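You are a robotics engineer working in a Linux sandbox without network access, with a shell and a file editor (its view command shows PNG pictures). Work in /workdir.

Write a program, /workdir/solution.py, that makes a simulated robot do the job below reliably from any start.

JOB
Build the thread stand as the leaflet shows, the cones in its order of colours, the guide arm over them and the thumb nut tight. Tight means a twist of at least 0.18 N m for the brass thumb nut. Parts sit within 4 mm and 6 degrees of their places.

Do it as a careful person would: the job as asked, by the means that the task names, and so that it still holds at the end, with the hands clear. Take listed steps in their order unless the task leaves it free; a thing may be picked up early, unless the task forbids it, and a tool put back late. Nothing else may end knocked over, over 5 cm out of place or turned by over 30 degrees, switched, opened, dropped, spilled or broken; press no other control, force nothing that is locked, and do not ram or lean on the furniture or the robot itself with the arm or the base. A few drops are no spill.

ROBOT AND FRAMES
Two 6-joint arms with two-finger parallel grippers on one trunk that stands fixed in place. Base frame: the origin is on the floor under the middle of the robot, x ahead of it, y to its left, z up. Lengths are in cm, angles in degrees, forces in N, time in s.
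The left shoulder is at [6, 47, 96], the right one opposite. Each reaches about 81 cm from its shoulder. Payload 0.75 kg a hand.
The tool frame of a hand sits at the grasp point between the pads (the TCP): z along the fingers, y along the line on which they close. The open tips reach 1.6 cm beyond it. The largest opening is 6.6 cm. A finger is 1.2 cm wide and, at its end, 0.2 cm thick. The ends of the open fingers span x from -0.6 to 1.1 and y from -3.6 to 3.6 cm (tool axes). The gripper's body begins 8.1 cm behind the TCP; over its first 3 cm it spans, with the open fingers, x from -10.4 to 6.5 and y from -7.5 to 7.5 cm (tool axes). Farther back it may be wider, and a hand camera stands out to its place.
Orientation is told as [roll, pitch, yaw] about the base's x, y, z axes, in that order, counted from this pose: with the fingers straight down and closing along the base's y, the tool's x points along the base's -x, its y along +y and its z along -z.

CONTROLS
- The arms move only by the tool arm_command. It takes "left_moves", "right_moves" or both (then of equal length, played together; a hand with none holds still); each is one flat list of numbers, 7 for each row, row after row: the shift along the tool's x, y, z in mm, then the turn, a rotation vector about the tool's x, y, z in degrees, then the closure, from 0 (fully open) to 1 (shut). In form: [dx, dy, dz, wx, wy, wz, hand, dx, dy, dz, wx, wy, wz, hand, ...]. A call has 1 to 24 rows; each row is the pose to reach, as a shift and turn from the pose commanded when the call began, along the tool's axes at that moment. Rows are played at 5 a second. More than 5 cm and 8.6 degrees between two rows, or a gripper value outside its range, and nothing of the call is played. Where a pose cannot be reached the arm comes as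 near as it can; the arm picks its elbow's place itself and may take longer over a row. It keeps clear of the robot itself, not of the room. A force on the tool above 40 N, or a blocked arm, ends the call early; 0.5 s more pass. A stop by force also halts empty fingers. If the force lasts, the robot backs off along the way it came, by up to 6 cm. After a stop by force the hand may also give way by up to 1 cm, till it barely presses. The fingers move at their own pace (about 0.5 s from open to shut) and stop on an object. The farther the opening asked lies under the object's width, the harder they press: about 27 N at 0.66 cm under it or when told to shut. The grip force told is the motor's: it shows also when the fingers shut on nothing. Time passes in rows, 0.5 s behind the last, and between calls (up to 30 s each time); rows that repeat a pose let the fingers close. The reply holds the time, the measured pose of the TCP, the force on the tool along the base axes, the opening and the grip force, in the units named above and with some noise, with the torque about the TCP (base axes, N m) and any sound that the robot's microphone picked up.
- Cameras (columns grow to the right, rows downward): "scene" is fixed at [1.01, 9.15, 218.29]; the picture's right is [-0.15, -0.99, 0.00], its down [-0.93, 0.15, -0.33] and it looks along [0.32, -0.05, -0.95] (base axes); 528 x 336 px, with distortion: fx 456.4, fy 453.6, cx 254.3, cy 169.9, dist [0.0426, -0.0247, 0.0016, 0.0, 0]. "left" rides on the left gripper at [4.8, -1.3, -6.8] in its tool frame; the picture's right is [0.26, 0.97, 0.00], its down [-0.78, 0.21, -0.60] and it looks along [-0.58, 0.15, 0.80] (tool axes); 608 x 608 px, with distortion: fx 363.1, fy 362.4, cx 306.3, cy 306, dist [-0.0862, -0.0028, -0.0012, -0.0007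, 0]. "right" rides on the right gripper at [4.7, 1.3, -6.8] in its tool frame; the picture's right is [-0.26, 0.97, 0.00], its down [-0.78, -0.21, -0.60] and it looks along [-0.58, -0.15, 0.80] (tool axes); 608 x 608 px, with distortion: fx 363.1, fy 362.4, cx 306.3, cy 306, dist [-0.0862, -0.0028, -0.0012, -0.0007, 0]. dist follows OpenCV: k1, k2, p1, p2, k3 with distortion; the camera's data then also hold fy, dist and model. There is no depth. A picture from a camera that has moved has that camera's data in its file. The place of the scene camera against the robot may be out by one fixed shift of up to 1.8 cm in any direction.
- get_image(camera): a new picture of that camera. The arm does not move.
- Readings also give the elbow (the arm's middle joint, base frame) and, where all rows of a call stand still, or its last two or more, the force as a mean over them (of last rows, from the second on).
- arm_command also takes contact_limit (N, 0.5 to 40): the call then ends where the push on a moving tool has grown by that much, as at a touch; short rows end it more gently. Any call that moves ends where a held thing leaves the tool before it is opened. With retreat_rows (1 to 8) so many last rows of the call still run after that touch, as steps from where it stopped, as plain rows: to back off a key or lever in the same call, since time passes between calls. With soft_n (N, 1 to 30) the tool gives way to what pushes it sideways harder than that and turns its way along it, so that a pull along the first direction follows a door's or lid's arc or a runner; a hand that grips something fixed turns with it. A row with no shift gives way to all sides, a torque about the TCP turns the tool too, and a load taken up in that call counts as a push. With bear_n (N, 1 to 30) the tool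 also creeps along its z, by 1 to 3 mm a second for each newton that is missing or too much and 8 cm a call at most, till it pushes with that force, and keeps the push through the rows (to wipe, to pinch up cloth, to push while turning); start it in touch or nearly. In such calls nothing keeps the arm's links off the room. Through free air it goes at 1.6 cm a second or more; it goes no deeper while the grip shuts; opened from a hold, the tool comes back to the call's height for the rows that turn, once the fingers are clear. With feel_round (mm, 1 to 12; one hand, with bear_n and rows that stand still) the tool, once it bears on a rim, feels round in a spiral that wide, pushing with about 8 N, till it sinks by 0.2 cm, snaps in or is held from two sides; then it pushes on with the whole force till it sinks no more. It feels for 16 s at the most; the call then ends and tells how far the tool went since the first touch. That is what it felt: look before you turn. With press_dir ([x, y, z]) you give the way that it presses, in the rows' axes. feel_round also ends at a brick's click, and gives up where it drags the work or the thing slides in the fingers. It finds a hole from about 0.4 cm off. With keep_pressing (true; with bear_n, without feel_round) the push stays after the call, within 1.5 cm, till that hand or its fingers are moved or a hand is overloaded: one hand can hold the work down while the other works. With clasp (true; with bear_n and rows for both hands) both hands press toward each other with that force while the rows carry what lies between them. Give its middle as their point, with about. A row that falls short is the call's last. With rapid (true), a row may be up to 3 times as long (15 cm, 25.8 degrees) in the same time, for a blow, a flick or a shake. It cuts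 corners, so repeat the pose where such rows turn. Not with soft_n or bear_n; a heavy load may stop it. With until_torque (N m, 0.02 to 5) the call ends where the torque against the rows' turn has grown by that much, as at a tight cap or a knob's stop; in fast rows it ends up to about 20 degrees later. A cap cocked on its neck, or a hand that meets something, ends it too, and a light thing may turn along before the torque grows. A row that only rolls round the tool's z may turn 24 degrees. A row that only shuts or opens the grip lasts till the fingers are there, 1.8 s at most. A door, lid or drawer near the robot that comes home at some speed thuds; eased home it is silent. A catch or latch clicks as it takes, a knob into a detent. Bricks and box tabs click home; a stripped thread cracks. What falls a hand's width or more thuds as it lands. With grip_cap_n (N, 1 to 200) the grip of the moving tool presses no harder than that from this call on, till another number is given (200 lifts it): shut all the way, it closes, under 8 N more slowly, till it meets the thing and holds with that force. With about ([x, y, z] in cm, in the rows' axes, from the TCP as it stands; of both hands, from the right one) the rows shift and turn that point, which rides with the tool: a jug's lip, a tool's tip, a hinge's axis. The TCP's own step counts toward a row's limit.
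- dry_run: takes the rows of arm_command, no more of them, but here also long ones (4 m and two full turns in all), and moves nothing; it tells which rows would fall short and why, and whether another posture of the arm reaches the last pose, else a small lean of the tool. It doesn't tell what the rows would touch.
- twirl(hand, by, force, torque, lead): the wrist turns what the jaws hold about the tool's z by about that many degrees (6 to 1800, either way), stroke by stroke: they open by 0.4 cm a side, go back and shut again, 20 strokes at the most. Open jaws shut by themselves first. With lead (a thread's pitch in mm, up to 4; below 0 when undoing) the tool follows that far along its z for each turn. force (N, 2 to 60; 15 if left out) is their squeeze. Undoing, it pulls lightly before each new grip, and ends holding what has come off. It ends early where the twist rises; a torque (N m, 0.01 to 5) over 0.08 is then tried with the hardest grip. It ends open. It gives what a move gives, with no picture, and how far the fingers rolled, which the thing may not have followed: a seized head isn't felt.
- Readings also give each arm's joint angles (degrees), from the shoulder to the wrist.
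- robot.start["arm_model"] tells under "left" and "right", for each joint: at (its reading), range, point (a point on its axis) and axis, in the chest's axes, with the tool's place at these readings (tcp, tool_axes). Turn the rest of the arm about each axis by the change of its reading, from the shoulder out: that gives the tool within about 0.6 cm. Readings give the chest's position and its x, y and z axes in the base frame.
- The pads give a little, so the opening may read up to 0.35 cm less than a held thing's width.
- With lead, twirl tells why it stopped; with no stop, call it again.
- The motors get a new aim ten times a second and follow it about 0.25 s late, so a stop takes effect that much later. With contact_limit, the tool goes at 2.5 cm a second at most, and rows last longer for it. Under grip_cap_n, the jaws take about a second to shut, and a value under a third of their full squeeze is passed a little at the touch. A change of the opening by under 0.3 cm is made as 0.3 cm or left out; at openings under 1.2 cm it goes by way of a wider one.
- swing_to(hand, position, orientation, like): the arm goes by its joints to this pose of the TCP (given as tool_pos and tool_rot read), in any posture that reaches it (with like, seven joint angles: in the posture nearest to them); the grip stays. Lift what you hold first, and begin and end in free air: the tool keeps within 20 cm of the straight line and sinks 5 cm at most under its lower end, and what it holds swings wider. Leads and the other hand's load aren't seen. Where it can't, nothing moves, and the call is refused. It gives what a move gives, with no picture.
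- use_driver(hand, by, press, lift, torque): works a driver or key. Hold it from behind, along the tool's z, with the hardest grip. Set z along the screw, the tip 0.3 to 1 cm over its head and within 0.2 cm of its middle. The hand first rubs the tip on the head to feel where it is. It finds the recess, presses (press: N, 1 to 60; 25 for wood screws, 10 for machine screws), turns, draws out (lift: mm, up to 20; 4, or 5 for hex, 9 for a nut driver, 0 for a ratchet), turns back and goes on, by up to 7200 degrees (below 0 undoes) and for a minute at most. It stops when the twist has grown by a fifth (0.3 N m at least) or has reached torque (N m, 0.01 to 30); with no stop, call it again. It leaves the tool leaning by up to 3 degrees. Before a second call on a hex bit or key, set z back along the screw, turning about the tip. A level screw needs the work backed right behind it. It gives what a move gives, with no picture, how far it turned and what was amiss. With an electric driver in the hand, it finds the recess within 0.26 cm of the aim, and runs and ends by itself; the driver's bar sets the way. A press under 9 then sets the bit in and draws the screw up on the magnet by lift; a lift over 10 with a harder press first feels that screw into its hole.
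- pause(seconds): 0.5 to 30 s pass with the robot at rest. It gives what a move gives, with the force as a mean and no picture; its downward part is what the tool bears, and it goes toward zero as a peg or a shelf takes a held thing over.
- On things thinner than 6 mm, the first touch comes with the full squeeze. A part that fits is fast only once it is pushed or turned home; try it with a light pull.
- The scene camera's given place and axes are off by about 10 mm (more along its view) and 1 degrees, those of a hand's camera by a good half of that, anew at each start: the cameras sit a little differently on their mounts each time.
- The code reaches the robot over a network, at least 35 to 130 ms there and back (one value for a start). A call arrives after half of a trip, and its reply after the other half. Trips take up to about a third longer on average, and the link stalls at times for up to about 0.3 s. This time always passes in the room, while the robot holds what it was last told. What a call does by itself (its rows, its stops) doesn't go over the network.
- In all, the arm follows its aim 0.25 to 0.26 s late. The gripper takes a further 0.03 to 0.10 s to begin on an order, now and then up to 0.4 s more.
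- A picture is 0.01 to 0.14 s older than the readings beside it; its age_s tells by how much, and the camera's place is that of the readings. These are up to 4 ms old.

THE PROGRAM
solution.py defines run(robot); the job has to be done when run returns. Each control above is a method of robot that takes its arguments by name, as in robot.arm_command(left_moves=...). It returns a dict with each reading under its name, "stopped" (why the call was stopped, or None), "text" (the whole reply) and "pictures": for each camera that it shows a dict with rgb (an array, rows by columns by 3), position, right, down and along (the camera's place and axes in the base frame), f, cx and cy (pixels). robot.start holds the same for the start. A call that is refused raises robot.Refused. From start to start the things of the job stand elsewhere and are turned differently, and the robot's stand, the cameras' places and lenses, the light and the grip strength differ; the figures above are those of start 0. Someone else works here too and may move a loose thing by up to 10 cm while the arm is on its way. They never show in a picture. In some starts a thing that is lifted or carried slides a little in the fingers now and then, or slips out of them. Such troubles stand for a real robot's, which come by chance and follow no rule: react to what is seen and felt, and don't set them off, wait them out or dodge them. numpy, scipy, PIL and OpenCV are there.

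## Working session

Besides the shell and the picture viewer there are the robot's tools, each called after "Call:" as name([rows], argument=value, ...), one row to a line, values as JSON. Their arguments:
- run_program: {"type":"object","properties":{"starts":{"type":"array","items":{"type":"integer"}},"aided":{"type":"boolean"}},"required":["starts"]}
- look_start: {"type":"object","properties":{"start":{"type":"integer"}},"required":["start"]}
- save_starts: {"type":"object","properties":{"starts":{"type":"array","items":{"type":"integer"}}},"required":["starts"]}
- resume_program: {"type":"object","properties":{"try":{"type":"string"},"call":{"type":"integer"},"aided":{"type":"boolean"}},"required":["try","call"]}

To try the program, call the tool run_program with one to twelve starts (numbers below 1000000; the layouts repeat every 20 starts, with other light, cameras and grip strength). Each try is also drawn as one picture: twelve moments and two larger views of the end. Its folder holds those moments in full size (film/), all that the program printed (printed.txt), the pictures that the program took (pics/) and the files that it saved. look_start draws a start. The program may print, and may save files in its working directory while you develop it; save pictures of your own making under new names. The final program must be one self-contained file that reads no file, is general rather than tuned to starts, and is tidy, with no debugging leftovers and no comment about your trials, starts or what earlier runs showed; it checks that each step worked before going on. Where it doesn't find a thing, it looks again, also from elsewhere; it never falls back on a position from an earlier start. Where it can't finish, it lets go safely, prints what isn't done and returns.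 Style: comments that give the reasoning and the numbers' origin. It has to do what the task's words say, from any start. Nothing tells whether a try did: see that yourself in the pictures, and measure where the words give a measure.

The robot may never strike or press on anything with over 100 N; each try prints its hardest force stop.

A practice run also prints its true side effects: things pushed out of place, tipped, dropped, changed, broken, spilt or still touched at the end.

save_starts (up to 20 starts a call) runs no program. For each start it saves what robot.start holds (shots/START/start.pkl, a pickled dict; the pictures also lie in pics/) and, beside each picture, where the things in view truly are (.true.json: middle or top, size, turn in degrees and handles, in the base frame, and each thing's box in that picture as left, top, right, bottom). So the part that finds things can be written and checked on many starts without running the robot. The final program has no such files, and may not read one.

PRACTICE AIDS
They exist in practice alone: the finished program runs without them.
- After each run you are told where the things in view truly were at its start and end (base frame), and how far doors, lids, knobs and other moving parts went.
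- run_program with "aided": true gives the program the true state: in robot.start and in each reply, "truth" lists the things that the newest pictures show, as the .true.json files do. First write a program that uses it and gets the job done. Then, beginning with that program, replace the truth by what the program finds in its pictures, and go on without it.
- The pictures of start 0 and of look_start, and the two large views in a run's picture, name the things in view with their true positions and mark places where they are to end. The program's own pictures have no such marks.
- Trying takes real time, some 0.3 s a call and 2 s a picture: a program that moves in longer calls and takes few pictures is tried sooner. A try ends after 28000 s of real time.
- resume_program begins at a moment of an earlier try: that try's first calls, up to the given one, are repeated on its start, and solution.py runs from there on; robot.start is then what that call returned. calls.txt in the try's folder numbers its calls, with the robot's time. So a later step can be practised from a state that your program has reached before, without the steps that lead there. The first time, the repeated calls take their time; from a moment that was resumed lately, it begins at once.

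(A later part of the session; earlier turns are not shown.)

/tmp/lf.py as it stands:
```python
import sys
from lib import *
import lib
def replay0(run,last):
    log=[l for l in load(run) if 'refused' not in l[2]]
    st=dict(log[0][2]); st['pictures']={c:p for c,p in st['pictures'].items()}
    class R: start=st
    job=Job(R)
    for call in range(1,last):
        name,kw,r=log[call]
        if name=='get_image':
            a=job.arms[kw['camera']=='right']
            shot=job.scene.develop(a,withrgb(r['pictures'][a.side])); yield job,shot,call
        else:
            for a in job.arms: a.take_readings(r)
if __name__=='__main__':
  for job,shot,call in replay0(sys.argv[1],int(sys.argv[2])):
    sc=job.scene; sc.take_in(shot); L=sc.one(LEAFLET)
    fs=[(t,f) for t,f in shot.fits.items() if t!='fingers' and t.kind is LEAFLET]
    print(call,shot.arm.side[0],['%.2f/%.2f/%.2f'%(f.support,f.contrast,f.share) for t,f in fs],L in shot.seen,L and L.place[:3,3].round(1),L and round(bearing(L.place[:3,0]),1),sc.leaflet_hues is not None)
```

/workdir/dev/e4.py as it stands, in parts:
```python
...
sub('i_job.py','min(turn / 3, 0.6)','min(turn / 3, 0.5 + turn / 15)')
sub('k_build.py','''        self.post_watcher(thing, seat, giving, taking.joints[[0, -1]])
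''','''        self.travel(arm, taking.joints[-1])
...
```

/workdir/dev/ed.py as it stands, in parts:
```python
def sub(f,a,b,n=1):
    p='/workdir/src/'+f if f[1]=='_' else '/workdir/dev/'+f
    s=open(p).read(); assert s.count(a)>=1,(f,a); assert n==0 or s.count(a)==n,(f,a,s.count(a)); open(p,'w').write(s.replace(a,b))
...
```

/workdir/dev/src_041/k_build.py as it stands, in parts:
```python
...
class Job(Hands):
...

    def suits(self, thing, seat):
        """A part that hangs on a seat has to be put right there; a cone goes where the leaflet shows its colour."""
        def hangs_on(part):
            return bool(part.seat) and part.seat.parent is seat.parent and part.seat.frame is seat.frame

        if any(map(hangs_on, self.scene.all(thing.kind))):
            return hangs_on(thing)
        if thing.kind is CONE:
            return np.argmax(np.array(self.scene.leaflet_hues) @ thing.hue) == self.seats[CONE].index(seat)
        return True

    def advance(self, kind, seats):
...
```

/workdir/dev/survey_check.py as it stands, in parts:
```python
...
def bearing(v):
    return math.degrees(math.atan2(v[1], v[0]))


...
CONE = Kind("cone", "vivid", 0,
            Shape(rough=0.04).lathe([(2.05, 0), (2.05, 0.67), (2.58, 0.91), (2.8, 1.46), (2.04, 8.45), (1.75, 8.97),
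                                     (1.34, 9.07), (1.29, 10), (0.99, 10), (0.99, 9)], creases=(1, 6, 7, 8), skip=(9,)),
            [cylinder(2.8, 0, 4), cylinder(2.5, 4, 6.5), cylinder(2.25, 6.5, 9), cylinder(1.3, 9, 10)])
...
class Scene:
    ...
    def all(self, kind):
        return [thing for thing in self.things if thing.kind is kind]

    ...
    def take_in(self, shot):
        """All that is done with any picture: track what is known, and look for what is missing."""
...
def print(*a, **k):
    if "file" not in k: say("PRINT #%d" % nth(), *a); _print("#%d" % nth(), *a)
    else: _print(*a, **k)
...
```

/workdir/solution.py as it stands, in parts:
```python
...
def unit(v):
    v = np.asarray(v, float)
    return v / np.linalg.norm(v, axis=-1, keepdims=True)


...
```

Call:
run_program(starts=[300,301,303,304,306,307,309,312,313,315,317,319], aided=true)

```text
start 300: the program ran to its end; ended at 65 s after 31 calls; force stops 0; side effects: none; picture: runs/045_start300/film.png
truly, at the start (base frame, cm): spindle middle [60.0, -20.0, 79.3], turned -90.0 degrees; cone dish middle [42.0, 20.7, 74.8], turned -111.0 degrees; tapered sleeve middle [40.0, 11.0, 75.6], turned 34.0 degrees; overlock cone middle [53.8, 30.5, 79.0], turned 179.0 degrees; spindle middle [60.0, -24.5, 79.3], turned -90.0 degrees; cone dish middle [52.2, 22.1, 74.8], turned 146.0 degrees; tapered sleeve middle [39.1, -9.7, 75.6], turned 115.0 degrees; overlock cone middle [69.3, 30.7, 79.0], turned 25.0 degrees; spindle middle [60.0, -29.0, 79.3], turned -90.0 degrees; cone dish middle [60.9, 20.5, 74.8], turned -90.0 degrees; tapered sleeve middle [45.4, 0.5, 75.6], turned 5.0 degrees; overlock cone middle [46.1, 32.0, 79.0], turned -91.0 degrees; square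 mast middle [60.0, -34.5, 85.6], turned -90.0 degrees; thread guide arm middle [45.7, -25.4, 74.9], turned -53.0 degrees; brass thumb nut middle [46.0, -9.4, 74.7], turned 38.0 degrees
truly, at the end (base frame, cm): spindle middle [60.0, -20.0, 79.3], turned -90.0 degrees; cone dish middle [42.0, 20.7, 74.8], turned -111.0 degrees; tapered sleeve middle [40.0, 11.0, 75.6], turned 34.0 degrees; overlock cone middle [53.8, 30.5, 79.0], turned 179.0 degrees; spindle middle [60.0, -24.5, 79.3], turned -90.0 degrees; cone dish middle [52.2, 22.1, 74.8], turned 146.0 degrees; tapered sleeve middle [39.1, -9.7, 75.6], turned 115.0 degrees; overlock cone middle [69.3, 30.7, 79.0], turned 25.0 degrees; spindle middle [60.0, -29.0, 79.3], turned -90.0 degrees; cone dish middle [60.9, 20.5, 74.8], turned -90.0 degrees; tapered sleeve middle [45.4, 0.5, 75.6], turned 5.0 degrees; overlock cone middle [46.1, 32.0, 79.0], turned -91.0 degrees; square mast middle [60.0, -34.5, 85.6], turned -90.0 degrees; thread guide arm middle [45.7, -25.4, 74.9], turned -53.0 degrees; brass thumb nut middle [46.0, -9.4, 74.7], turned 38.0 degrees
#31 SURVEY calls 31 counts [3, 3, 3, 3, 1, 1, 1] worst {'dish': np.float64(0.7), 'sleev': np.float64(0.6), 'cone': np.float64(0.8), 'thumb': np.float64(0.6), 'guide': np.float64(0.5), 'spind': np.float64(0.6), 'mast': np.float64(0.6)} cones [0, 1, 2] margin 0.14

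start 301: the program ran to its end; ended at 60 s after 31 calls; force stops 0; side effects: none; picture: runs/045_start301/film.png
truly, at the start (base frame, cm): spindle middle [50.0, -25.0, 79.3], turned -90.0 degrees; cone dish middle [30.1, 15.9, 74.8], turned -172.0 degrees; tapered sleeve middle [27.2, 24.7, 75.6], turned -106.0 degrees; overlock cone middle [41.7, 26.7, 79.0], turned -18.0 degrees; spindle middle [50.0, -29.5, 79.3], turned -90.0 degrees; cone dish middle [39.1, 14.1, 74.8], turned -161.0 degrees; tapered sleeve middle [29.7, 4.7, 75.6], turned -28.0 degrees; overlock cone middle [62.7, 27.4, 79.0], turned 112.0 degrees; spindle middle [50.0, -34.0, 79.3], turned -90.0 degrees; cone dish middle [37.5, -0.3, 74.8], turned -108.0 degrees; tapered sleeve middle [46.8, 13.4, 75.6], turned -64.0 degrees; overlock cone middle [33.7, 24.3, 79.0], turned -96.0 degrees; square mast middle [50.0, -39.5, 85.6], turned -90.0 degrees; thread guide arm middle [40.5, -32.5, 74.9], turned -102.0 degrees; brass thumb nut middle [33.4, -10.1, 74.7], turned 110.0 degrees; thread stand leaflet middle [64.5, -7.1, 87.3], turned -89.0 degrees
truly, at the end (base frame, cm): spindle middle [50.0, -25.0, 79.3], turned -90.0 degrees; cone dish middle [30.1, 15.9, 74.8], turned -172.0 degrees; tapered sleeve middle [27.2, 24.7, 75.6], turned -106.0 degrees; overlock cone middle [41.7, 26.7, 79.0], turned -18.0 degrees; spindle middle [50.0, -29.5, 79.3], turned -90.0 degrees; cone dish middle [39.1, 14.1, 74.8], turned -161.0 degrees; tapered sleeve middle [29.7, 4.7, 75.6], turned -28.0 degrees; overlock cone middle [62.7, 27.4, 79.0], turned 112.0 degrees; spindle middle [50.0, -34.0, 79.3], turned -90.0 degrees; cone dish middle [37.5, -0.3, 74.8], turned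 -108.0 degrees; tapered sleeve middle [46.8, 13.4, 75.6], turned -64.0 degrees; overlock cone middle [33.7, 24.3, 79.0], turned -96.0 degrees; square mast middle [50.0, -39.5, 85.6], turned -90.0 degrees; thread guide arm middle [40.5, -32.5, 74.9], turned -102.0 degrees; brass thumb nut middle [33.4, -10.1, 74.7], turned 110.0 degrees
#31 SURVEY calls 31 counts [3, 3, 3, 3, 1, 1, 1] worst {'cone': np.float64(0.2), 'dish': np.float64(0.2), 'sleev': np.float64(0.2), 'thumb': np.float64(0.1), 'guide': np.float64(0.3), 'spind': np.float64(0.2), 'mast': np.float64(0.2)} cones [0, 1, 2] margin 0.21

start 303: the program ran to its end; ended at 62 s after 31 calls; force stops 0; side effects: none; picture: runs/045_start303/film.png
truly, at the start (base frame, cm): spindle middle [60.0, -20.0, 79.3], turned -90.0 degrees; cone dish middle [37.1, 10.9, 74.8], turned 164.0 degrees; tapered sleeve middle [46.4, 5.0, 75.6], turned -175.0 degrees; overlock cone middle [54.6, 36.5, 79.0], turned -105.0 degrees; spindle middle [60.0, -24.5, 79.3], turned -90.0 degrees; cone dish middle [43.6, 20.8, 74.8], turned 179.0 degrees; tapered sleeve middle [38.1, 0.0, 75.6], turned -109.0 degrees; overlock cone middle [76.9, 24.5, 79.0], turned 128.0 degrees; spindle middle [60.0, -29.0, 79.3], turned -90.0 degrees; cone dish middle [66.5, 20.4, 74.8], turned -73.0 degrees; tapered sleeve middle [46.2, -4.0, 75.6], turned 45.0 degrees; overlock cone middle [41.5, 30.8, 79.0], turned 89.0 degrees; square mast middle [60.0, -34.5, 85.6], turned -90.0 degrees; thread guide arm middle [48.4, -34.2, 74.9], turned -73.0 degrees; brass thumb nut middle [51.1, 17.7, 74.7], turned -170.0 degrees
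truly, at the end (base frame, cm): spindle middle [60.0, -20.0, 79.3], turned -90.0 degrees; cone dish middle [37.1, 10.9, 74.8], turned 164.0 degrees; tapered sleeve middle [46.4, 5.0, 75.6], turned -175.0 degrees; overlock cone middle [54.6, 36.5, 79.0], turned -105.0 degrees; spindle middle [60.0, -24.5, 79.3], turned -90.0 degrees; cone dish middle [43.6, 20.8, 74.8], turned 179.0 degrees; tapered sleeve middle [38.1, 0.0, 75.6], turned -109.0 degrees; overlock cone middle [76.9, 24.5, 79.0], turned 128.0 degrees; spindle middle [60.0, -29.0, 79.3], turned -90.0 degrees; cone dish middle [66.5, 20.4, 74.8], turned -73.0 degrees; tapered sleeve middle [46.2, -4.0, 75.6], turned 45.0 degrees; overlock cone middle [41.5, 30.8, 79.0], turned 89.0 degrees; square mast middle [60.0, -34.5, 85.6], turned -90.0 degrees; thread guide arm middle [48.4, -34.2, 74.9], turned -73.0 degrees; brass thumb nut middle [51.1, 17.7, 74.7], turned -170.0 degrees
truly, parts that move: light switch rocker turns from -7 (shut) to 7 (open) degrees: 7 at the start, 7 to 7 on the way, 7 at the end
#31 SURVEY calls 31 counts [3, 3, 3, 3, 1, 1, 1] worst {'cone': np.float64(0.3), 'dish': np.float64(0.3), 'sleev': np.float64(0.2), 'thumb': np.float64(0.3), 'guide': np.float64(0.2), 'spind': np.float64(0.3), 'mast': np.float64(0.2)} cones [0, 1, 2] margin 0.30

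start 304: the program ran to its end; ended at 63 s after 31 calls; force stops 0; side effects: none; picture: runs/045_start304/film.png
truly, at the start (base frame, cm): spindle middle [50.0, -20.0, 79.3], turned -90.0 degrees; cone dish middle [32.0, 10.9, 74.8], turned -96.0 degrees; tapered sleeve middle [33.2, -11.3, 75.6], turned -33.0 degrees; overlock cone middle [44.3, 31.0, 79.0], turned -143.0 degrees; spindle middle [50.0, -24.5, 79.3], turned -90.0 degrees; cone dish middle [40.3, 16.5, 74.8], turned 1.0 degrees; tapered sleeve middle [30.0, -0.2, 75.6], turned 149.0 degrees; overlock cone middle [52.6, 31.7, 79.0], turned -88.0 degrees; spindle middle [50.0, -29.0, 79.3], turned -90.0 degrees; cone dish middle [48.5, 18.7, 74.8], turned -11.0 degrees; tapered sleeve middle [27.1, -17.0, 75.6], turned -10.0 degrees; overlock cone middle [30.3, 20.4, 79.0], turned -62.0 degrees; square mast middle [50.0, -34.5, 85.6], turned -90.0 degrees; thread guide arm middle [38.1, -28.3, 74.9], turned -97.0 degrees; brass thumb nut middle [31.4, -5.4, 74.7], turned -179.0 degrees; thread stand leaflet middle [64.7, 4.0, 87.3], turned -90.0 degrees
truly, at the end (base frame, cm): spindle middle [50.0, -20.0, 79.3], turned -90.0 degrees; cone dish middle [32.0, 10.9, 74.8], turned -96.0 degrees; tapered sleeve middle [33.2, -11.3, 75.6], turned -33.0 degrees; overlock cone middle [44.3, 31.0, 79.0], turned -143.0 degrees; spindle middle [50.0, -24.5, 79.3], turned -90.0 degrees; cone dish middle [40.3, 16.5, 74.8], turned 1.0 degrees; tapered sleeve middle [30.0, -0.2, 75.6], turned 149.0 degrees; overlock cone middle [52.6, 31.7, 79.0], turned -88.0 degrees; spindle middle [50.0, -29.0, 79.3], turned -90.0 degrees; cone dish middle [48.5, 18.7, 74.8], turned -11.0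 degrees; tapered sleeve middle [27.1, -17.0, 75.6], turned -10.0 degrees; overlock cone middle [30.3, 20.4, 79.0], turned -62.0 degrees; square mast middle [50.0, -34.5, 85.6], turned -90.0 degrees; thread guide arm middle [38.1, -28.3, 74.9], turned -97.0 degrees; brass thumb nut middle [31.4, -5.4, 74.7], turned -179.0 degrees
#31 SURVEY calls 31 counts [3, 3, 3, 3, 1, 1, 1] worst {'cone': np.float64(0.5), 'dish': np.float64(0.5), 'sleev': np.float64(0.4), 'thumb': np.float64(0.4), 'guide': np.float64(0.4), 'spind': np.float64(0.4), 'mast': np.float64(0.4)} cones [0, 1, 2] margin 0.21

start 306: the program ran to its end; ended at 69 s after 31 calls; force stops 0; side effects: none; picture: runs/045_start306/film.png
truly, at the start (base frame, cm): spindle middle [55.0, -15.0, 79.3], turned -90.0 degrees; cone dish middle [35.4, 23.9, 74.8], turned -97.0 degrees; tapered sleeve middle [35.3, -7.1, 75.6], turned -22.0 degrees; overlock cone middle [51.1, 35.5, 79.0], turned 16.0 degrees; spindle middle [55.0, -19.5, 79.3], turned -90.0 degrees; cone dish middle [49.5, 26.1, 74.8], turned -88.0 degrees; tapered sleeve middle [37.2, -0.2, 75.6], turned -96.0 degrees; overlock cone middle [70.3, 32.4, 79.0], turned -118.0 degrees; spindle middle [55.0, -24.0, 79.3], turned -90.0 degrees; cone dish middle [35.7, 14.4, 74.8], turned -179.0 degrees; tapered sleeve middle [49.2, -28.8, 75.6], turned -34.0 degrees; overlock cone middle [40.3, 36.2, 79.0], turned 156.0 degrees; square mast middle [55.0, -29.5, 85.6], turned -90.0 degrees; thread guide arm middle [69.1, -31.5, 74.9], turned 94.0 degrees; brass thumb nut middle [43.0, -37.1, 74.7], turned 25.0 degrees; thread stand leaflet middle [69.3, 4.6, 87.3], turned -89.0 degrees
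truly, at the end (base frame, cm): spindle middle [55.0, -15.0, 79.3], turned -90.0 degrees; cone dish middle [35.4, 23.9, 74.8], turned -97.0 degrees; tapered sleeve middle [35.3, -7.1, 75.6], turned -22.0 degrees; overlock cone middle [51.1, 35.5, 79.0], turned 16.0 degrees; spindle middle [55.0, -19.5, 79.3], turned -90.0 degrees; cone dish middle [49.5, 26.1, 74.8], turned -88.0 degrees; tapered sleeve middle [37.2, -0.2, 75.6], turned -96.0 degrees; overlock cone middle [70.3, 32.4, 79.0], turned -118.0 degrees; spindle middle [55.0, -24.0, 79.3], turned -90.0 degrees; cone dish middle [35.7, 14.4, 74.8], turned -179.0 degrees; tapered sleeve middle [49.2, -28.8, 75.6], turned -34.0 degrees; overlock cone middle [40.3, 36.2, 79.0], turned 156.0 degrees; square mast middle [55.0, -29.5, 85.6], turned -90.0 degrees; thread guide arm middle [69.1, -31.5, 74.9], turned 94.0 degrees; brass thumb nut middle [43.0, -37.1, 74.7], turned 25.0 degrees
truly, parts that move: light switch rocker turns from -7 (shut) to 7 (open) degrees: 7 at the start, 7 to 7 on the way, 7 at the end
#31 SURVEY calls 31 counts [3, 3, 3, 3, 1, 1, 1] worst {'cone': np.float64(0.2), 'dish': np.float64(0.2), 'sleev': np.float64(0.3), 'thumb': np.float64(0.2), 'guide': np.float64(0.2), 'spind': np.float64(0.2), 'mast': np.float64(0.3)} cones [0, 1, 2] margin 0.18

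start 307: the program ran to its end; ended at 64 s after 31 calls; force stops 0; side effects: none; picture: runs/045_start307/film.png
truly, at the start (base frame, cm): spindle middle [50.0, -25.0, 79.3], turned -90.0 degrees; cone dish middle [40.7, 25.6, 74.8], turned 0.0 degrees; tapered sleeve middle [33.4, 9.5, 75.6], turned -97.0 degrees; overlock cone middle [65.4, 26.3, 79.0], turned -110.0 degrees; spindle middle [50.0, -29.5, 79.3], turned -90.0 degrees; cone dish middle [42.3, 15.4, 74.8], turned -21.0 degrees; tapered sleeve middle [32.6, -14.4, 75.6], turned 167.0 degrees; overlock cone middle [51.6, 26.9, 79.0], turned -92.0 degrees; spindle middle [50.0, -34.0, 79.3], turned -90.0 degrees; cone dish middle [50.9, 15.5, 74.8], turned -90.0 degrees; tapered sleeve middle [32.5, -5.3, 75.6], turned -111.0 degrees; overlock cone middle [32.1, 20.8, 79.0], turned -104.0 degrees; square mast middle [50.0, -39.5, 85.6], turned -90.0 degrees; thread guide arm middle [39.7, -29.8, 74.9], turned -80.0 degrees; brass thumb nut middle [29.6, -31.3, 74.7], turned -159.0 degrees; thread stand leaflet middle [64.7, -1.0, 87.3], turned -90.0 degrees
truly, at the end (base frame, cm): spindle middle [50.0, -25.0, 79.3], turned -90.0 degrees; cone dish middle [40.7, 25.6, 74.8], turned 0.0 degrees; tapered sleeve middle [33.4, 9.5, 75.6], turned -97.0 degrees; overlock cone middle [65.4, 26.3, 79.0], turned -110.0 degrees; spindle middle [50.0, -29.5, 79.3], turned -90.0 degrees; cone dish middle [42.3, 15.4, 74.8], turned -21.0 degrees; tapered sleeve middle [32.6, -14.4, 75.6], turned 167.0 degrees; overlock cone middle [51.6, 26.9, 79.0], turned -92.0 degrees; spindle middle [50.0, -34.0, 79.3], turned -90.0 degrees; cone dish middle [50.9, 15.5, 74.8], turned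 -90.0 degrees; tapered sleeve middle [32.5, -5.3, 75.6], turned -111.0 degrees; overlock cone middle [32.1, 20.8, 79.0], turned -104.0 degrees; square mast middle [50.0, -39.5, 85.6], turned -90.0 degrees; thread guide arm middle [39.7, -29.8, 74.9], turned -80.0 degrees; brass thumb nut middle [29.6, -31.3, 74.7], turned -159.0 degrees
truly, parts that move: light switch rocker turns from -7 (shut) to 7 (open) degrees: 7 at the start, 7 to 7 on the way, 7 at the end
#31 SURVEY calls 31 counts [3, 3, 3, 3, 1, 1, 1] worst {'cone': np.float64(0.4), 'dish': np.float64(0.4), 'sleev': np.float64(0.5), 'thumb': np.float64(0.5), 'guide': np.float64(0.5), 'spind': np.float64(0.6), 'mast': np.float64(0.6)} cones [0, 1, 2] margin 0.36

start 309: the program ran to its end; ended at 62 s after 31 calls; force stops 0; side effects: none; picture: runs/045_start309/film.png
truly, at the start (base frame, cm): spindle middle [50.0, -20.0, 79.3], turned -90.0 degrees; cone dish middle [32.4, 20.4, 74.8], turned -57.0 degrees; tapered sleeve middle [36.9, 10.9, 75.6], turned 67.0 degrees; overlock cone middle [42.1, 30.5, 79.0], turned -79.0 degrees; spindle middle [50.0, -24.5, 79.3], turned -90.0 degrees; cone dish middle [42.2, 21.3, 74.8], turned -19.0 degrees; tapered sleeve middle [32.1, -2.9, 75.6], turned -77.0 degrees; overlock cone middle [52.7, 32.5, 79.0], turned 60.0 degrees; spindle middle [50.0, -29.0, 79.3], turned -90.0 degrees; cone dish middle [50.9, 20.5, 74.8], turned -90.0 degrees; tapered sleeve middle [36.0, -10.1, 75.6], turned 17.0 degrees; overlock cone middle [30.5, 31.8, 79.0], turned -91.0 degrees; square mast middle [50.0, -34.5, 85.6], turned -90.0 degrees; thread guide arm middle [38.2, -25.5, 74.9], turned 84.0 degrees; brass thumb nut middle [29.6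, 8.5, 74.7], turned -142.0 degrees; thread stand leaflet middle [64.7, 4.0, 87.3], turned -90.0 degrees
truly, at the end (base frame, cm): spindle middle [50.0, -20.0, 79.3], turned -90.0 degrees; cone dish middle [32.4, 20.4, 74.8], turned -57.0 degrees; tapered sleeve middle [36.9, 10.9, 75.6], turned 67.0 degrees; overlock cone middle [42.1, 30.5, 79.0], turned -79.0 degrees; spindle middle [50.0, -24.5, 79.3], turned -90.0 degrees; cone dish middle [42.2, 21.3, 74.8], turned -19.0 degrees; tapered sleeve middle [32.1, -2.9, 75.6], turned -77.0 degrees; overlock cone middle [52.7, 32.5, 79.0], turned 60.0 degrees; spindle middle [50.0, -29.0, 79.3], turned -90.0 degrees; cone dish middle [50.9, 20.5, 74.8], turned -90.0 degrees; tapered sleeve middle [36.0, -10.1, 75.6], turned 17.0 degrees; overlock cone middle [30.5, 31.8, 79.0], turned -91.0 degrees; square mast middle [50.0, -34.5, 85.6], turned -90.0 degrees; thread guide arm middle [38.2, -25.5, 74.9], turned 84.0 degrees
truly, parts that move: light switch rocker turns from -7 (shut) to 7 (open) degrees: 7 at the start, 7 to 7 on the way, 7 at the end
#31 SURVEY calls 31 counts [3, 3, 3, 3, 1, 1, 1] worst {'cone': np.float64(0.8), 'dish': np.float64(0.7), 'sleev': np.float64(0.5), 'thumb': np.float64(0.4), 'guide': np.float64(0.4), 'spind': np.float64(0.5), 'mast': np.float64(0.6)} cones [0, 1, 2] margin 0.11

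start 312: the program ran to its end; ended at 65 s after 31 calls; force stops 0; side effects: none; picture: runs/045_start312/film.png
truly, at the start (base frame, cm): spindle middle [55.0, -20.0, 79.3], turned -90.0 degrees; cone dish middle [37.3, 20.0, 74.8], turned 33.0 degrees; tapered sleeve middle [41.0, -10.6, 75.6], turned -104.0 degrees; overlock cone middle [58.7, 30.8, 79.0], turned -77.0 degrees; spindle middle [55.0, -24.5, 79.3], turned -90.0 degrees; cone dish middle [46.2, 20.8, 74.8], turned -93.0 degrees; tapered sleeve middle [32.7, -1.8, 75.6], turned -14.0 degrees; overlock cone middle [39.9, 8.9, 79.0], turned -177.0 degrees; spindle middle [55.0, -29.0, 79.3], turned -90.0 degrees; cone dish middle [55.4, 22.7, 74.8], turned -96.0 degrees; tapered sleeve middle [63.5, -23.1, 75.6], turned -122.0 degrees; overlock cone middle [35.8, 30.1, 79.0], turned -96.0 degrees; square mast middle [55.0, -34.5, 85.6], turned -90.0 degrees; thread guide arm middle [37.3, -25.8, 74.9], turned -100.0 degrees; brass thumb nut middle [42.1, -1.8, 74.7], turned -6.0 degrees; thread stand leaflet middle [69.7, 4.0, 87.3], turned -90.0 degrees
truly, at the end (base frame, cm): spindle middle [55.0, -20.0, 79.3], turned -90.0 degrees; cone dish middle [37.3, 20.0, 74.8], turned 33.0 degrees; tapered sleeve middle [41.0, -10.6, 75.6], turned -104.0 degrees; overlock cone middle [58.7, 30.8, 79.0], turned -77.0 degrees; spindle middle [55.0, -24.5, 79.3], turned -90.0 degrees; cone dish middle [46.2, 20.8, 74.8], turned -93.0 degrees; tapered sleeve middle [32.7, -1.8, 75.6], turned -14.0 degrees; overlock cone middle [39.9, 8.9, 79.0], turned -177.0 degrees; spindle middle [55.0, -29.0, 79.3], turned -90.0 degrees; cone dish middle [55.4, 22.7, 74.8], turned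 -96.0 degrees; tapered sleeve middle [63.5, -23.1, 75.6], turned -122.0 degrees; overlock cone middle [35.8, 30.1, 79.0], turned -96.0 degrees; square mast middle [55.0, -34.5, 85.6], turned -90.0 degrees; thread guide arm middle [37.3, -25.8, 74.9], turned -100.0 degrees; brass thumb nut middle [42.1, -1.8, 74.7], turned -6.0 degrees
#31 SURVEY calls 31 counts [3, 3, 3, 3, 1, 1, 1] worst {'cone': np.float64(0.4), 'dish': np.float64(0.3), 'sleev': np.float64(0.5), 'thumb': np.float64(0.3), 'guide': np.float64(0.4), 'spind': np.float64(0.5), 'mast': np.float64(0.5)} cones [0, 1, 2] margin 0.31

start 313: the program ran to its end; ended at 63 s after 31 calls; force stops 0; side effects: none; picture: runs/045_start313/film.png
truly, at the start (base frame, cm): spindle middle [50.0, -20.0, 79.3], turned -90.0 degrees; cone dish middle [32.3, 18.9, 74.8], turned -110.0 degrees; tapered sleeve middle [33.2, -10.7, 75.6], turned -5.0 degrees; overlock cone middle [45.8, 29.9, 79.0], turned -46.0 degrees; spindle middle [50.0, -24.5, 79.3], turned -90.0 degrees; cone dish middle [42.4, 19.2, 74.8], turned -98.0 degrees; tapered sleeve middle [51.2, -15.7, 75.6], turned -65.0 degrees; overlock cone middle [55.1, 30.9, 79.0], turned -98.0 degrees; spindle middle [50.0, -29.0, 79.3], turned -90.0 degrees; cone dish middle [50.7, 18.9, 74.8], turned -87.0 degrees; tapered sleeve middle [56.6, -23.9, 75.6], turned -29.0 degrees; overlock cone middle [32.6, 29.3, 79.0], turned 144.0 degrees; square mast middle [50.0, -34.5, 85.6], turned -90.0 degrees; thread guide arm middle [34.6, -27.4, 74.9], turned 72.0 degrees; brass thumb nut middle [31.4, -1.7, 74.7], turned 148.0 degrees; thread stand leaflet middle [64.7, 4.0, 87.3], turned -90.0 degrees
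truly, at the end (base frame, cm): spindle middle [50.0, -20.0, 79.3], turned -90.0 degrees; cone dish middle [32.3, 18.9, 74.8], turned -110.0 degrees; tapered sleeve middle [33.2, -10.7, 75.6], turned -5.0 degrees; overlock cone middle [45.8, 29.9, 79.0], turned -46.0 degrees; spindle middle [50.0, -24.5, 79.3], turned -90.0 degrees; cone dish middle [42.4, 19.2, 74.8], turned -98.0 degrees; tapered sleeve middle [51.2, -15.7, 75.6], turned -65.0 degrees; overlock cone middle [55.1, 30.9, 79.0], turned -98.0 degrees; spindle middle [50.0, -29.0, 79.3], turned -90.0 degrees; cone dish middle [50.7, 18.9, 74.8], turned -87.0 degrees; tapered sleeve middle [56.6, -23.9, 75.6], turned -29.0 degrees; overlock cone middle [32.6, 29.3, 79.0], turned 144.0 degrees; square mast middle [50.0, -34.5, 85.6], turned -90.0 degrees; thread guide arm middle [34.6, -27.4, 74.9], turned 72.0 degrees; brass thumb nut middle [31.4, -1.7, 74.7], turned 148.0 degrees
#31 SURVEY calls 31 counts [3, 3, 3, 3, 1, 1, 1] worst {'cone': np.float64(0.7), 'dish': np.float64(0.8), 'sleev': np.float64(1.1), 'thumb': np.float64(0.8), 'guide': np.float64(1.0), 'spind': np.float64(1.1), 'mast': np.float64(1.2)} cones [0, 1, 2] margin 0.21

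start 315: the program ran to its end; ended at 61 s after 31 calls; force stops 0; side effects: none; picture: runs/045_start315/film.png
truly, at the start (base frame, cm): spindle middle [55.0, -30.0, 79.3], turned -90.0 degrees; cone dish middle [35.1, 11.4, 74.8], turned -86.0 degrees; tapered sleeve middle [47.4, 20.2, 75.6], turned 80.0 degrees; overlock cone middle [68.7, 25.0, 79.0], turned 49.0 degrees; spindle middle [55.0, -34.5, 79.3], turned -90.0 degrees; cone dish middle [47.4, 12.6, 74.8], turned -103.0 degrees; tapered sleeve middle [39.9, 0.0, 75.6], turned -153.0 degrees; overlock cone middle [59.6, 21.8, 79.0], turned -87.0 degrees; spindle middle [55.0, -39.0, 79.3], turned -90.0 degrees; cone dish middle [55.6, 14.1, 74.8], turned -92.0 degrees; tapered sleeve middle [38.8, -14.4, 75.6], turned 178.0 degrees; overlock cone middle [37.1, 20.2, 79.0], turned -153.0 degrees; square mast middle [55.0, -44.5, 85.6], turned -90.0 degrees; thread guide arm middle [45.5, -40.4, 74.9], turned -85.0 degrees; brass thumb nut middle [35.6, -29.5, 74.7], turned 99.0 degrees; thread stand leaflet middle [69.7, -6.0, 87.3], turned -90.0 degrees
truly, at the end (base frame, cm): spindle middle [55.0, -30.0, 79.3], turned -90.0 degrees; cone dish middle [35.1, 11.4, 74.8], turned -86.0 degrees; tapered sleeve middle [47.4, 20.2, 75.6], turned 80.0 degrees; overlock cone middle [68.7, 25.0, 79.0], turned 49.0 degrees; spindle middle [55.0, -34.5, 79.3], turned -90.0 degrees; cone dish middle [47.4, 12.6, 74.8], turned -103.0 degrees; tapered sleeve middle [39.9, 0.0, 75.6], turned -153.0 degrees; overlock cone middle [59.6, 21.8, 79.0], turned -87.0 degrees; spindle middle [55.0, -39.0, 79.3], turned -90.0 degrees; cone dish middle [55.6, 14.1, 74.8], turned -92.0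 degrees; tapered sleeve middle [38.8, -14.4, 75.6], turned 178.0 degrees; overlock cone middle [37.1, 20.2, 79.0], turned -153.0 degrees; square mast middle [55.0, -44.5, 85.6], turned -90.0 degrees; thread guide arm middle [45.5, -40.4, 74.9], turned -85.0 degrees; brass thumb nut middle [35.6, -29.5, 74.7], turned 99.0 degrees
#31 SURVEY calls 31 counts [3, 3, 3, 3, 1, 1, 1] worst {'cone': np.float64(0.3), 'dish': np.float64(0.3), 'sleev': np.float64(0.3), 'guide': np.float64(0.1), 'thumb': np.float64(0.2), 'spind': np.float64(0.1), 'mast': np.float64(0.1)} cones [0, 1, 2] margin 0.36

start 317: the program ran to its end; ended at 64 s after 31 calls; force stops 0; side effects: none; picture: runs/045_start317/film.png
truly, at the start (base frame, cm): spindle middle [50.0, -20.0, 79.3], turned -90.0 degrees; cone dish middle [32.8, 25.0, 74.8], turned -97.0 degrees; tapered sleeve middle [34.6, -14.3, 75.6], turned -94.0 degrees; overlock cone middle [37.4, 12.3, 79.0], turned -94.0 degrees; spindle middle [50.0, -24.5, 79.3], turned -90.0 degrees; cone dish middle [42.2, 30.0, 74.8], turned 177.0 degrees; tapered sleeve middle [31.4, 2.8, 75.6], turned -52.0 degrees; overlock cone middle [66.5, 31.0, 79.0], turned -145.0 degrees; spindle middle [50.0, -29.0, 79.3], turned -90.0 degrees; cone dish middle [52.9, 30.9, 74.8], turned 93.0 degrees; tapered sleeve middle [30.2, 9.9, 75.6], turned -34.0 degrees; overlock cone middle [48.3, 20.7, 79.0], turned 111.0 degrees; square mast middle [50.0, -34.5, 85.6], turned -90.0 degrees; thread guide arm middle [36.6, -25.5, 74.9], turned 179.0 degrees; brass thumb nut middle [33.2, -8.5, 74.7], turned -24.0 degrees; thread stand leaflet middle [64.4, 2.3, 87.3], turned -92.0 degrees
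truly, at the end (base frame, cm): spindle middle [50.0, -20.0, 79.3], turned -90.0 degrees; cone dish middle [32.8, 25.0, 74.8], turned -97.0 degrees; tapered sleeve middle [34.6, -14.3, 75.6], turned -94.0 degrees; overlock cone middle [37.4, 12.3, 79.0], turned -94.0 degrees; spindle middle [50.0, -24.5, 79.3], turned -90.0 degrees; cone dish middle [42.2, 30.0, 74.8], turned 177.0 degrees; tapered sleeve middle [31.4, 2.8, 75.6], turned -52.0 degrees; overlock cone middle [66.5, 31.0, 79.0], turned -145.0 degrees; spindle middle [50.0, -29.0, 79.3], turned -90.0 degrees; cone dish middle [52.9, 30.9, 74.8], turned 93.0 degrees; tapered sleeve middle [30.2, 9.9, 75.6], turned -34.0 degrees; overlock cone middle [48.3, 20.7, 79.0], turned 111.0 degrees; square mast middle [50.0, -34.5, 85.6], turned -90.0 degrees; thread guide arm middle [36.6, -25.5, 74.9], turned 179.0 degrees; brass thumb nut middle [33.2, -8.5, 74.7], turned -24.0 degrees
#31 SURVEY calls 31 counts [3, 3, 3, 3, 1, 1, 1] worst {'cone': np.float64(0.5), 'dish': np.float64(0.5), 'sleev': np.float64(0.4), 'guide': np.float64(0.2), 'thumb': np.float64(0.2), 'spind': np.float64(0.2), 'mast': np.float64(0.2)} cones [0, 1, 2] margin 0.26

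start 319: the program ran to its end; ended at 61 s after 31 calls; force stops 0; side effects: none; picture: runs/045_start319/film.png
truly, at the start (base frame, cm): spindle middle [55.0, -15.0, 79.3], turned -90.0 degrees; cone dish middle [39.5, 8.1, 74.8], turned -24.0 degrees; tapered sleeve middle [33.6, 22.1, 75.6], turned -118.0 degrees; overlock cone middle [49.5, 36.0, 79.0], turned 76.0 degrees; spindle middle [55.0, -19.5, 79.3], turned -90.0 degrees; cone dish middle [43.4, 26.1, 74.8], turned 159.0 degrees; tapered sleeve middle [38.7, -4.4, 75.6], turned -86.0 degrees; overlock cone middle [59.5, 35.6, 79.0], turned -104.0 degrees; spindle middle [55.0, -24.0, 79.3], turned -90.0 degrees; cone dish middle [53.2, 27.1, 74.8], turned -103.0 degrees; tapered sleeve middle [34.3, -14.9, 75.6], turned 170.0 degrees; overlock cone middle [36.3, 37.2, 79.0], turned 173.0 degrees; square mast middle [55.0, -29.5, 85.6], turned -90.0 degrees; thread guide arm middle [45.0, -27.5, 74.9], turned -85.0 degrees; brass thumb nut middle [36.4, -21.4, 74.7], turned 123.0 degrees; thread stand leaflet middle [69.7, 9.0, 87.3], turned -90.0 degrees
truly, at the end (base frame, cm): spindle middle [55.0, -15.0, 79.3], turned -90.0 degrees; cone dish middle [39.5, 8.1, 74.8], turned -24.0 degrees; tapered sleeve middle [33.6, 22.1, 75.6], turned -118.0 degrees; overlock cone middle [49.5, 36.0, 79.0], turned 76.0 degrees; spindle middle [55.0, -19.5, 79.3], turned -90.0 degrees; cone dish middle [43.4, 26.1, 74.8], turned 159.0 degrees; tapered sleeve middle [38.7, -4.4, 75.6], turned -86.0 degrees; overlock cone middle [59.5, 35.6, 79.0], turned -104.0 degrees; spindle middle [55.0, -24.0, 79.3], turned -90.0 degrees; cone dish middle [53.2, 27.1, 74.8], turned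 -103.0 degrees; tapered sleeve middle [34.3, -14.9, 75.6], turned 170.0 degrees; overlock cone middle [36.3, 37.2, 79.0], turned 173.0 degrees; square mast middle [55.0, -29.5, 85.6], turned -90.0 degrees; thread guide arm middle [45.0, -27.5, 74.9], turned -85.0 degrees; brass thumb nut middle [36.4, -21.4, 74.7], turned 123.0 degrees
#31 SURVEY calls 31 counts [3, 3, 3, 3, 1, 1, 1] worst {'cone': np.float64(0.7), 'dish': np.float64(0.7), 'sleev': np.float64(0.6), 'thumb': np.float64(0.4), 'guide': np.float64(0.4), 'spind': np.float64(0.5), 'mast': np.float64(0.4)} cones [0, 1, 2] margin 0.23
```

```bash
cd /workdir; cat src/*.py > solution.py
```

```text
(no output)
```

```bash
cd /workdir/dev; cat > /tmp/lf4.py <<'E'
import sys,glob; sys.path.insert(0,'/tmp')
from lf import *
def ang(h): return round(bearing([h@[2,-1,-1]/6**.5, h@[0,1,-1]/2**.5]))
for d in sys.argv[1:]:
  for job,shot,call in replay0(d,31): job.scene.take_in(shot)
  sc=job.scene
  print(d[-3:],'leaflet',[ang(h) for h in sc.leaflet_hues],'cones',sorted((ang(t.hue),round(np.linalg.norm(t.hue))) for t in sc.all(CONE)),flush=True)
E
(./py /tmp/lf4.py 045_start3{00,01,03,04,06,07} > /tmp/o1 2>&1 & ./py /tmp/lf4.py 045_start3{09,12,13,15,17,19} > /tmp/o2 2>&1; wait); cat /tmp/o1 /tmp/o2
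```

```text
300 leaflet [-23, 175, 26] cones [(-8, 49), (37, 64), (177, 55)]
301 leaflet [-24, 176, 26] cones [(-14, 65), (36, 54), (175, 75)]
303 leaflet [-24, 176, 25] cones [(-20, 63), (38, 72), (177, 60)]
304 leaflet [-23, 175, 26] cones [(-13, 62), (37, 35), (158, 36)]
306 leaflet [-23, 176, 27] cones [(-11, 57), (38, 57), (177, 34)]
307 leaflet [-23, 176, 26] cones [(-24, 36), (38, 39), (155, 32)]
309 leaflet [-23, 175, 26] cones [(-6, 66), (41, 33), (156, 39)]
312 leaflet [-23, 176, 26] cones [(-20, 64), (37, 55), (168, 54)]
313 leaflet [-23, 175, 26] cones [(-12, 72), (37, 55), (168, 53)]
315 leaflet [-23, 176, 26] cones [(-25, 66), (36, 72), (174, 93)]
317 leaflet [-23, 175, 27] cones [(-17, 62), (37, 86), (176, 53)]
319 leaflet [-23, 176, 26] cones [(-14, 70), (36, 55), (174, 61)]
```

```bash
cd /workdir/dev; cat > /tmp/e.py <<'E'
from ed import *
sub('k_build.py','''    def suits(self, thing, seat):
''','''    def cones_in_order(self):
        """The cones from left to right as the leaflet has them, with None for one that is missing. Thread and print
        may differ in hue by a third of the way from one colour to the next, so the cones are matched as a set."""
        hues, strays = self.scene.leaflet_hues, self.scene.strays(CONE)
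        cones = [cone for cone in self.scene.all(CONE) if cone not in strays]
        return max(itertools.permutations(cones + [None] * (len(hues) - len(cones))),
                   key=lambda order: sum(hue @ unit(cone.hue + 1e-9) for hue, cone in zip(hues, order) if cone))

    def suits(self, thing, seat):
''')
sub('k_build.py','''        if thing.kind is CONE:
            return np.argmax(np.array(self.scene.leaflet_hues) @ thing.hue) == self.seats[CONE].index(seat)
        return True
''','''        return thing.kind is not CONE or self.cones_in_order()[self.seats[CONE].index(seat)] is thing
''')
E
./py /tmp/e.py; cat > /tmp/lf5.py <<'E'
import sys,glob; sys.path.insert(0,'/tmp')
from lf import *
def ang(h): return round(bearing([h@[2,-1,-1]/6**.5, h@[0,1,-1]/2**.5]))
for d in sys.argv[1:]:
  for job,shot,call in replay0(d,31): job.scene.take_in(shot)
  out=[[c and ang(c.hue) for c in job.cones_in_order()]]
  for c in job.scene.all(CONE):
      c.misses=1; out.append([c and ang(c.hue) for c in job.cones_in_order()]); c.misses=0
  print(d[-3:],out,flush=True)
E
(./py /tmp/lf5.py 045_start3{00,09,07} > /tmp/o1 2>&1 & ./py /tmp/lf5.py 045_start3{04,13} 043_start223 > /tmp/o2 2>&1; wait); cat /tmp/o1 /tmp/o2; cd /workdir; cat src/*.py > solution.py; python -m py_compile solution.py; awk 'length>120' solution.py | wc -l; python -m pyflakes solution.py 2>&1 | head; rm -rf dev/src_046; cp -r src dev/src_046
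```

```text
300 [[-8, 177, 37], [-8, 177, None], [None, 177, 37], [-8, None, 37]]
309 [[-6, 156, 41], [-6, 156, None], [None, 156, 41], [-6, None, 41]]
307 [[-24, 155, 38], [-24, None, 38], [-24, 155, None], [None, 155, 38]]
304 [[-13, 158, 37], [None, 158, 37], [-13, None, 37], [-13, 158, None]]
313 [[-12, 168, 37], [-12, 168, None], [None, 168, 37], [-12, None, 37]]
223 [[-20, 177, 35], [-20, 177, None], [-20, None, 35], [None, 177, 35]]
0
python3.13: No module named pyflakes
```

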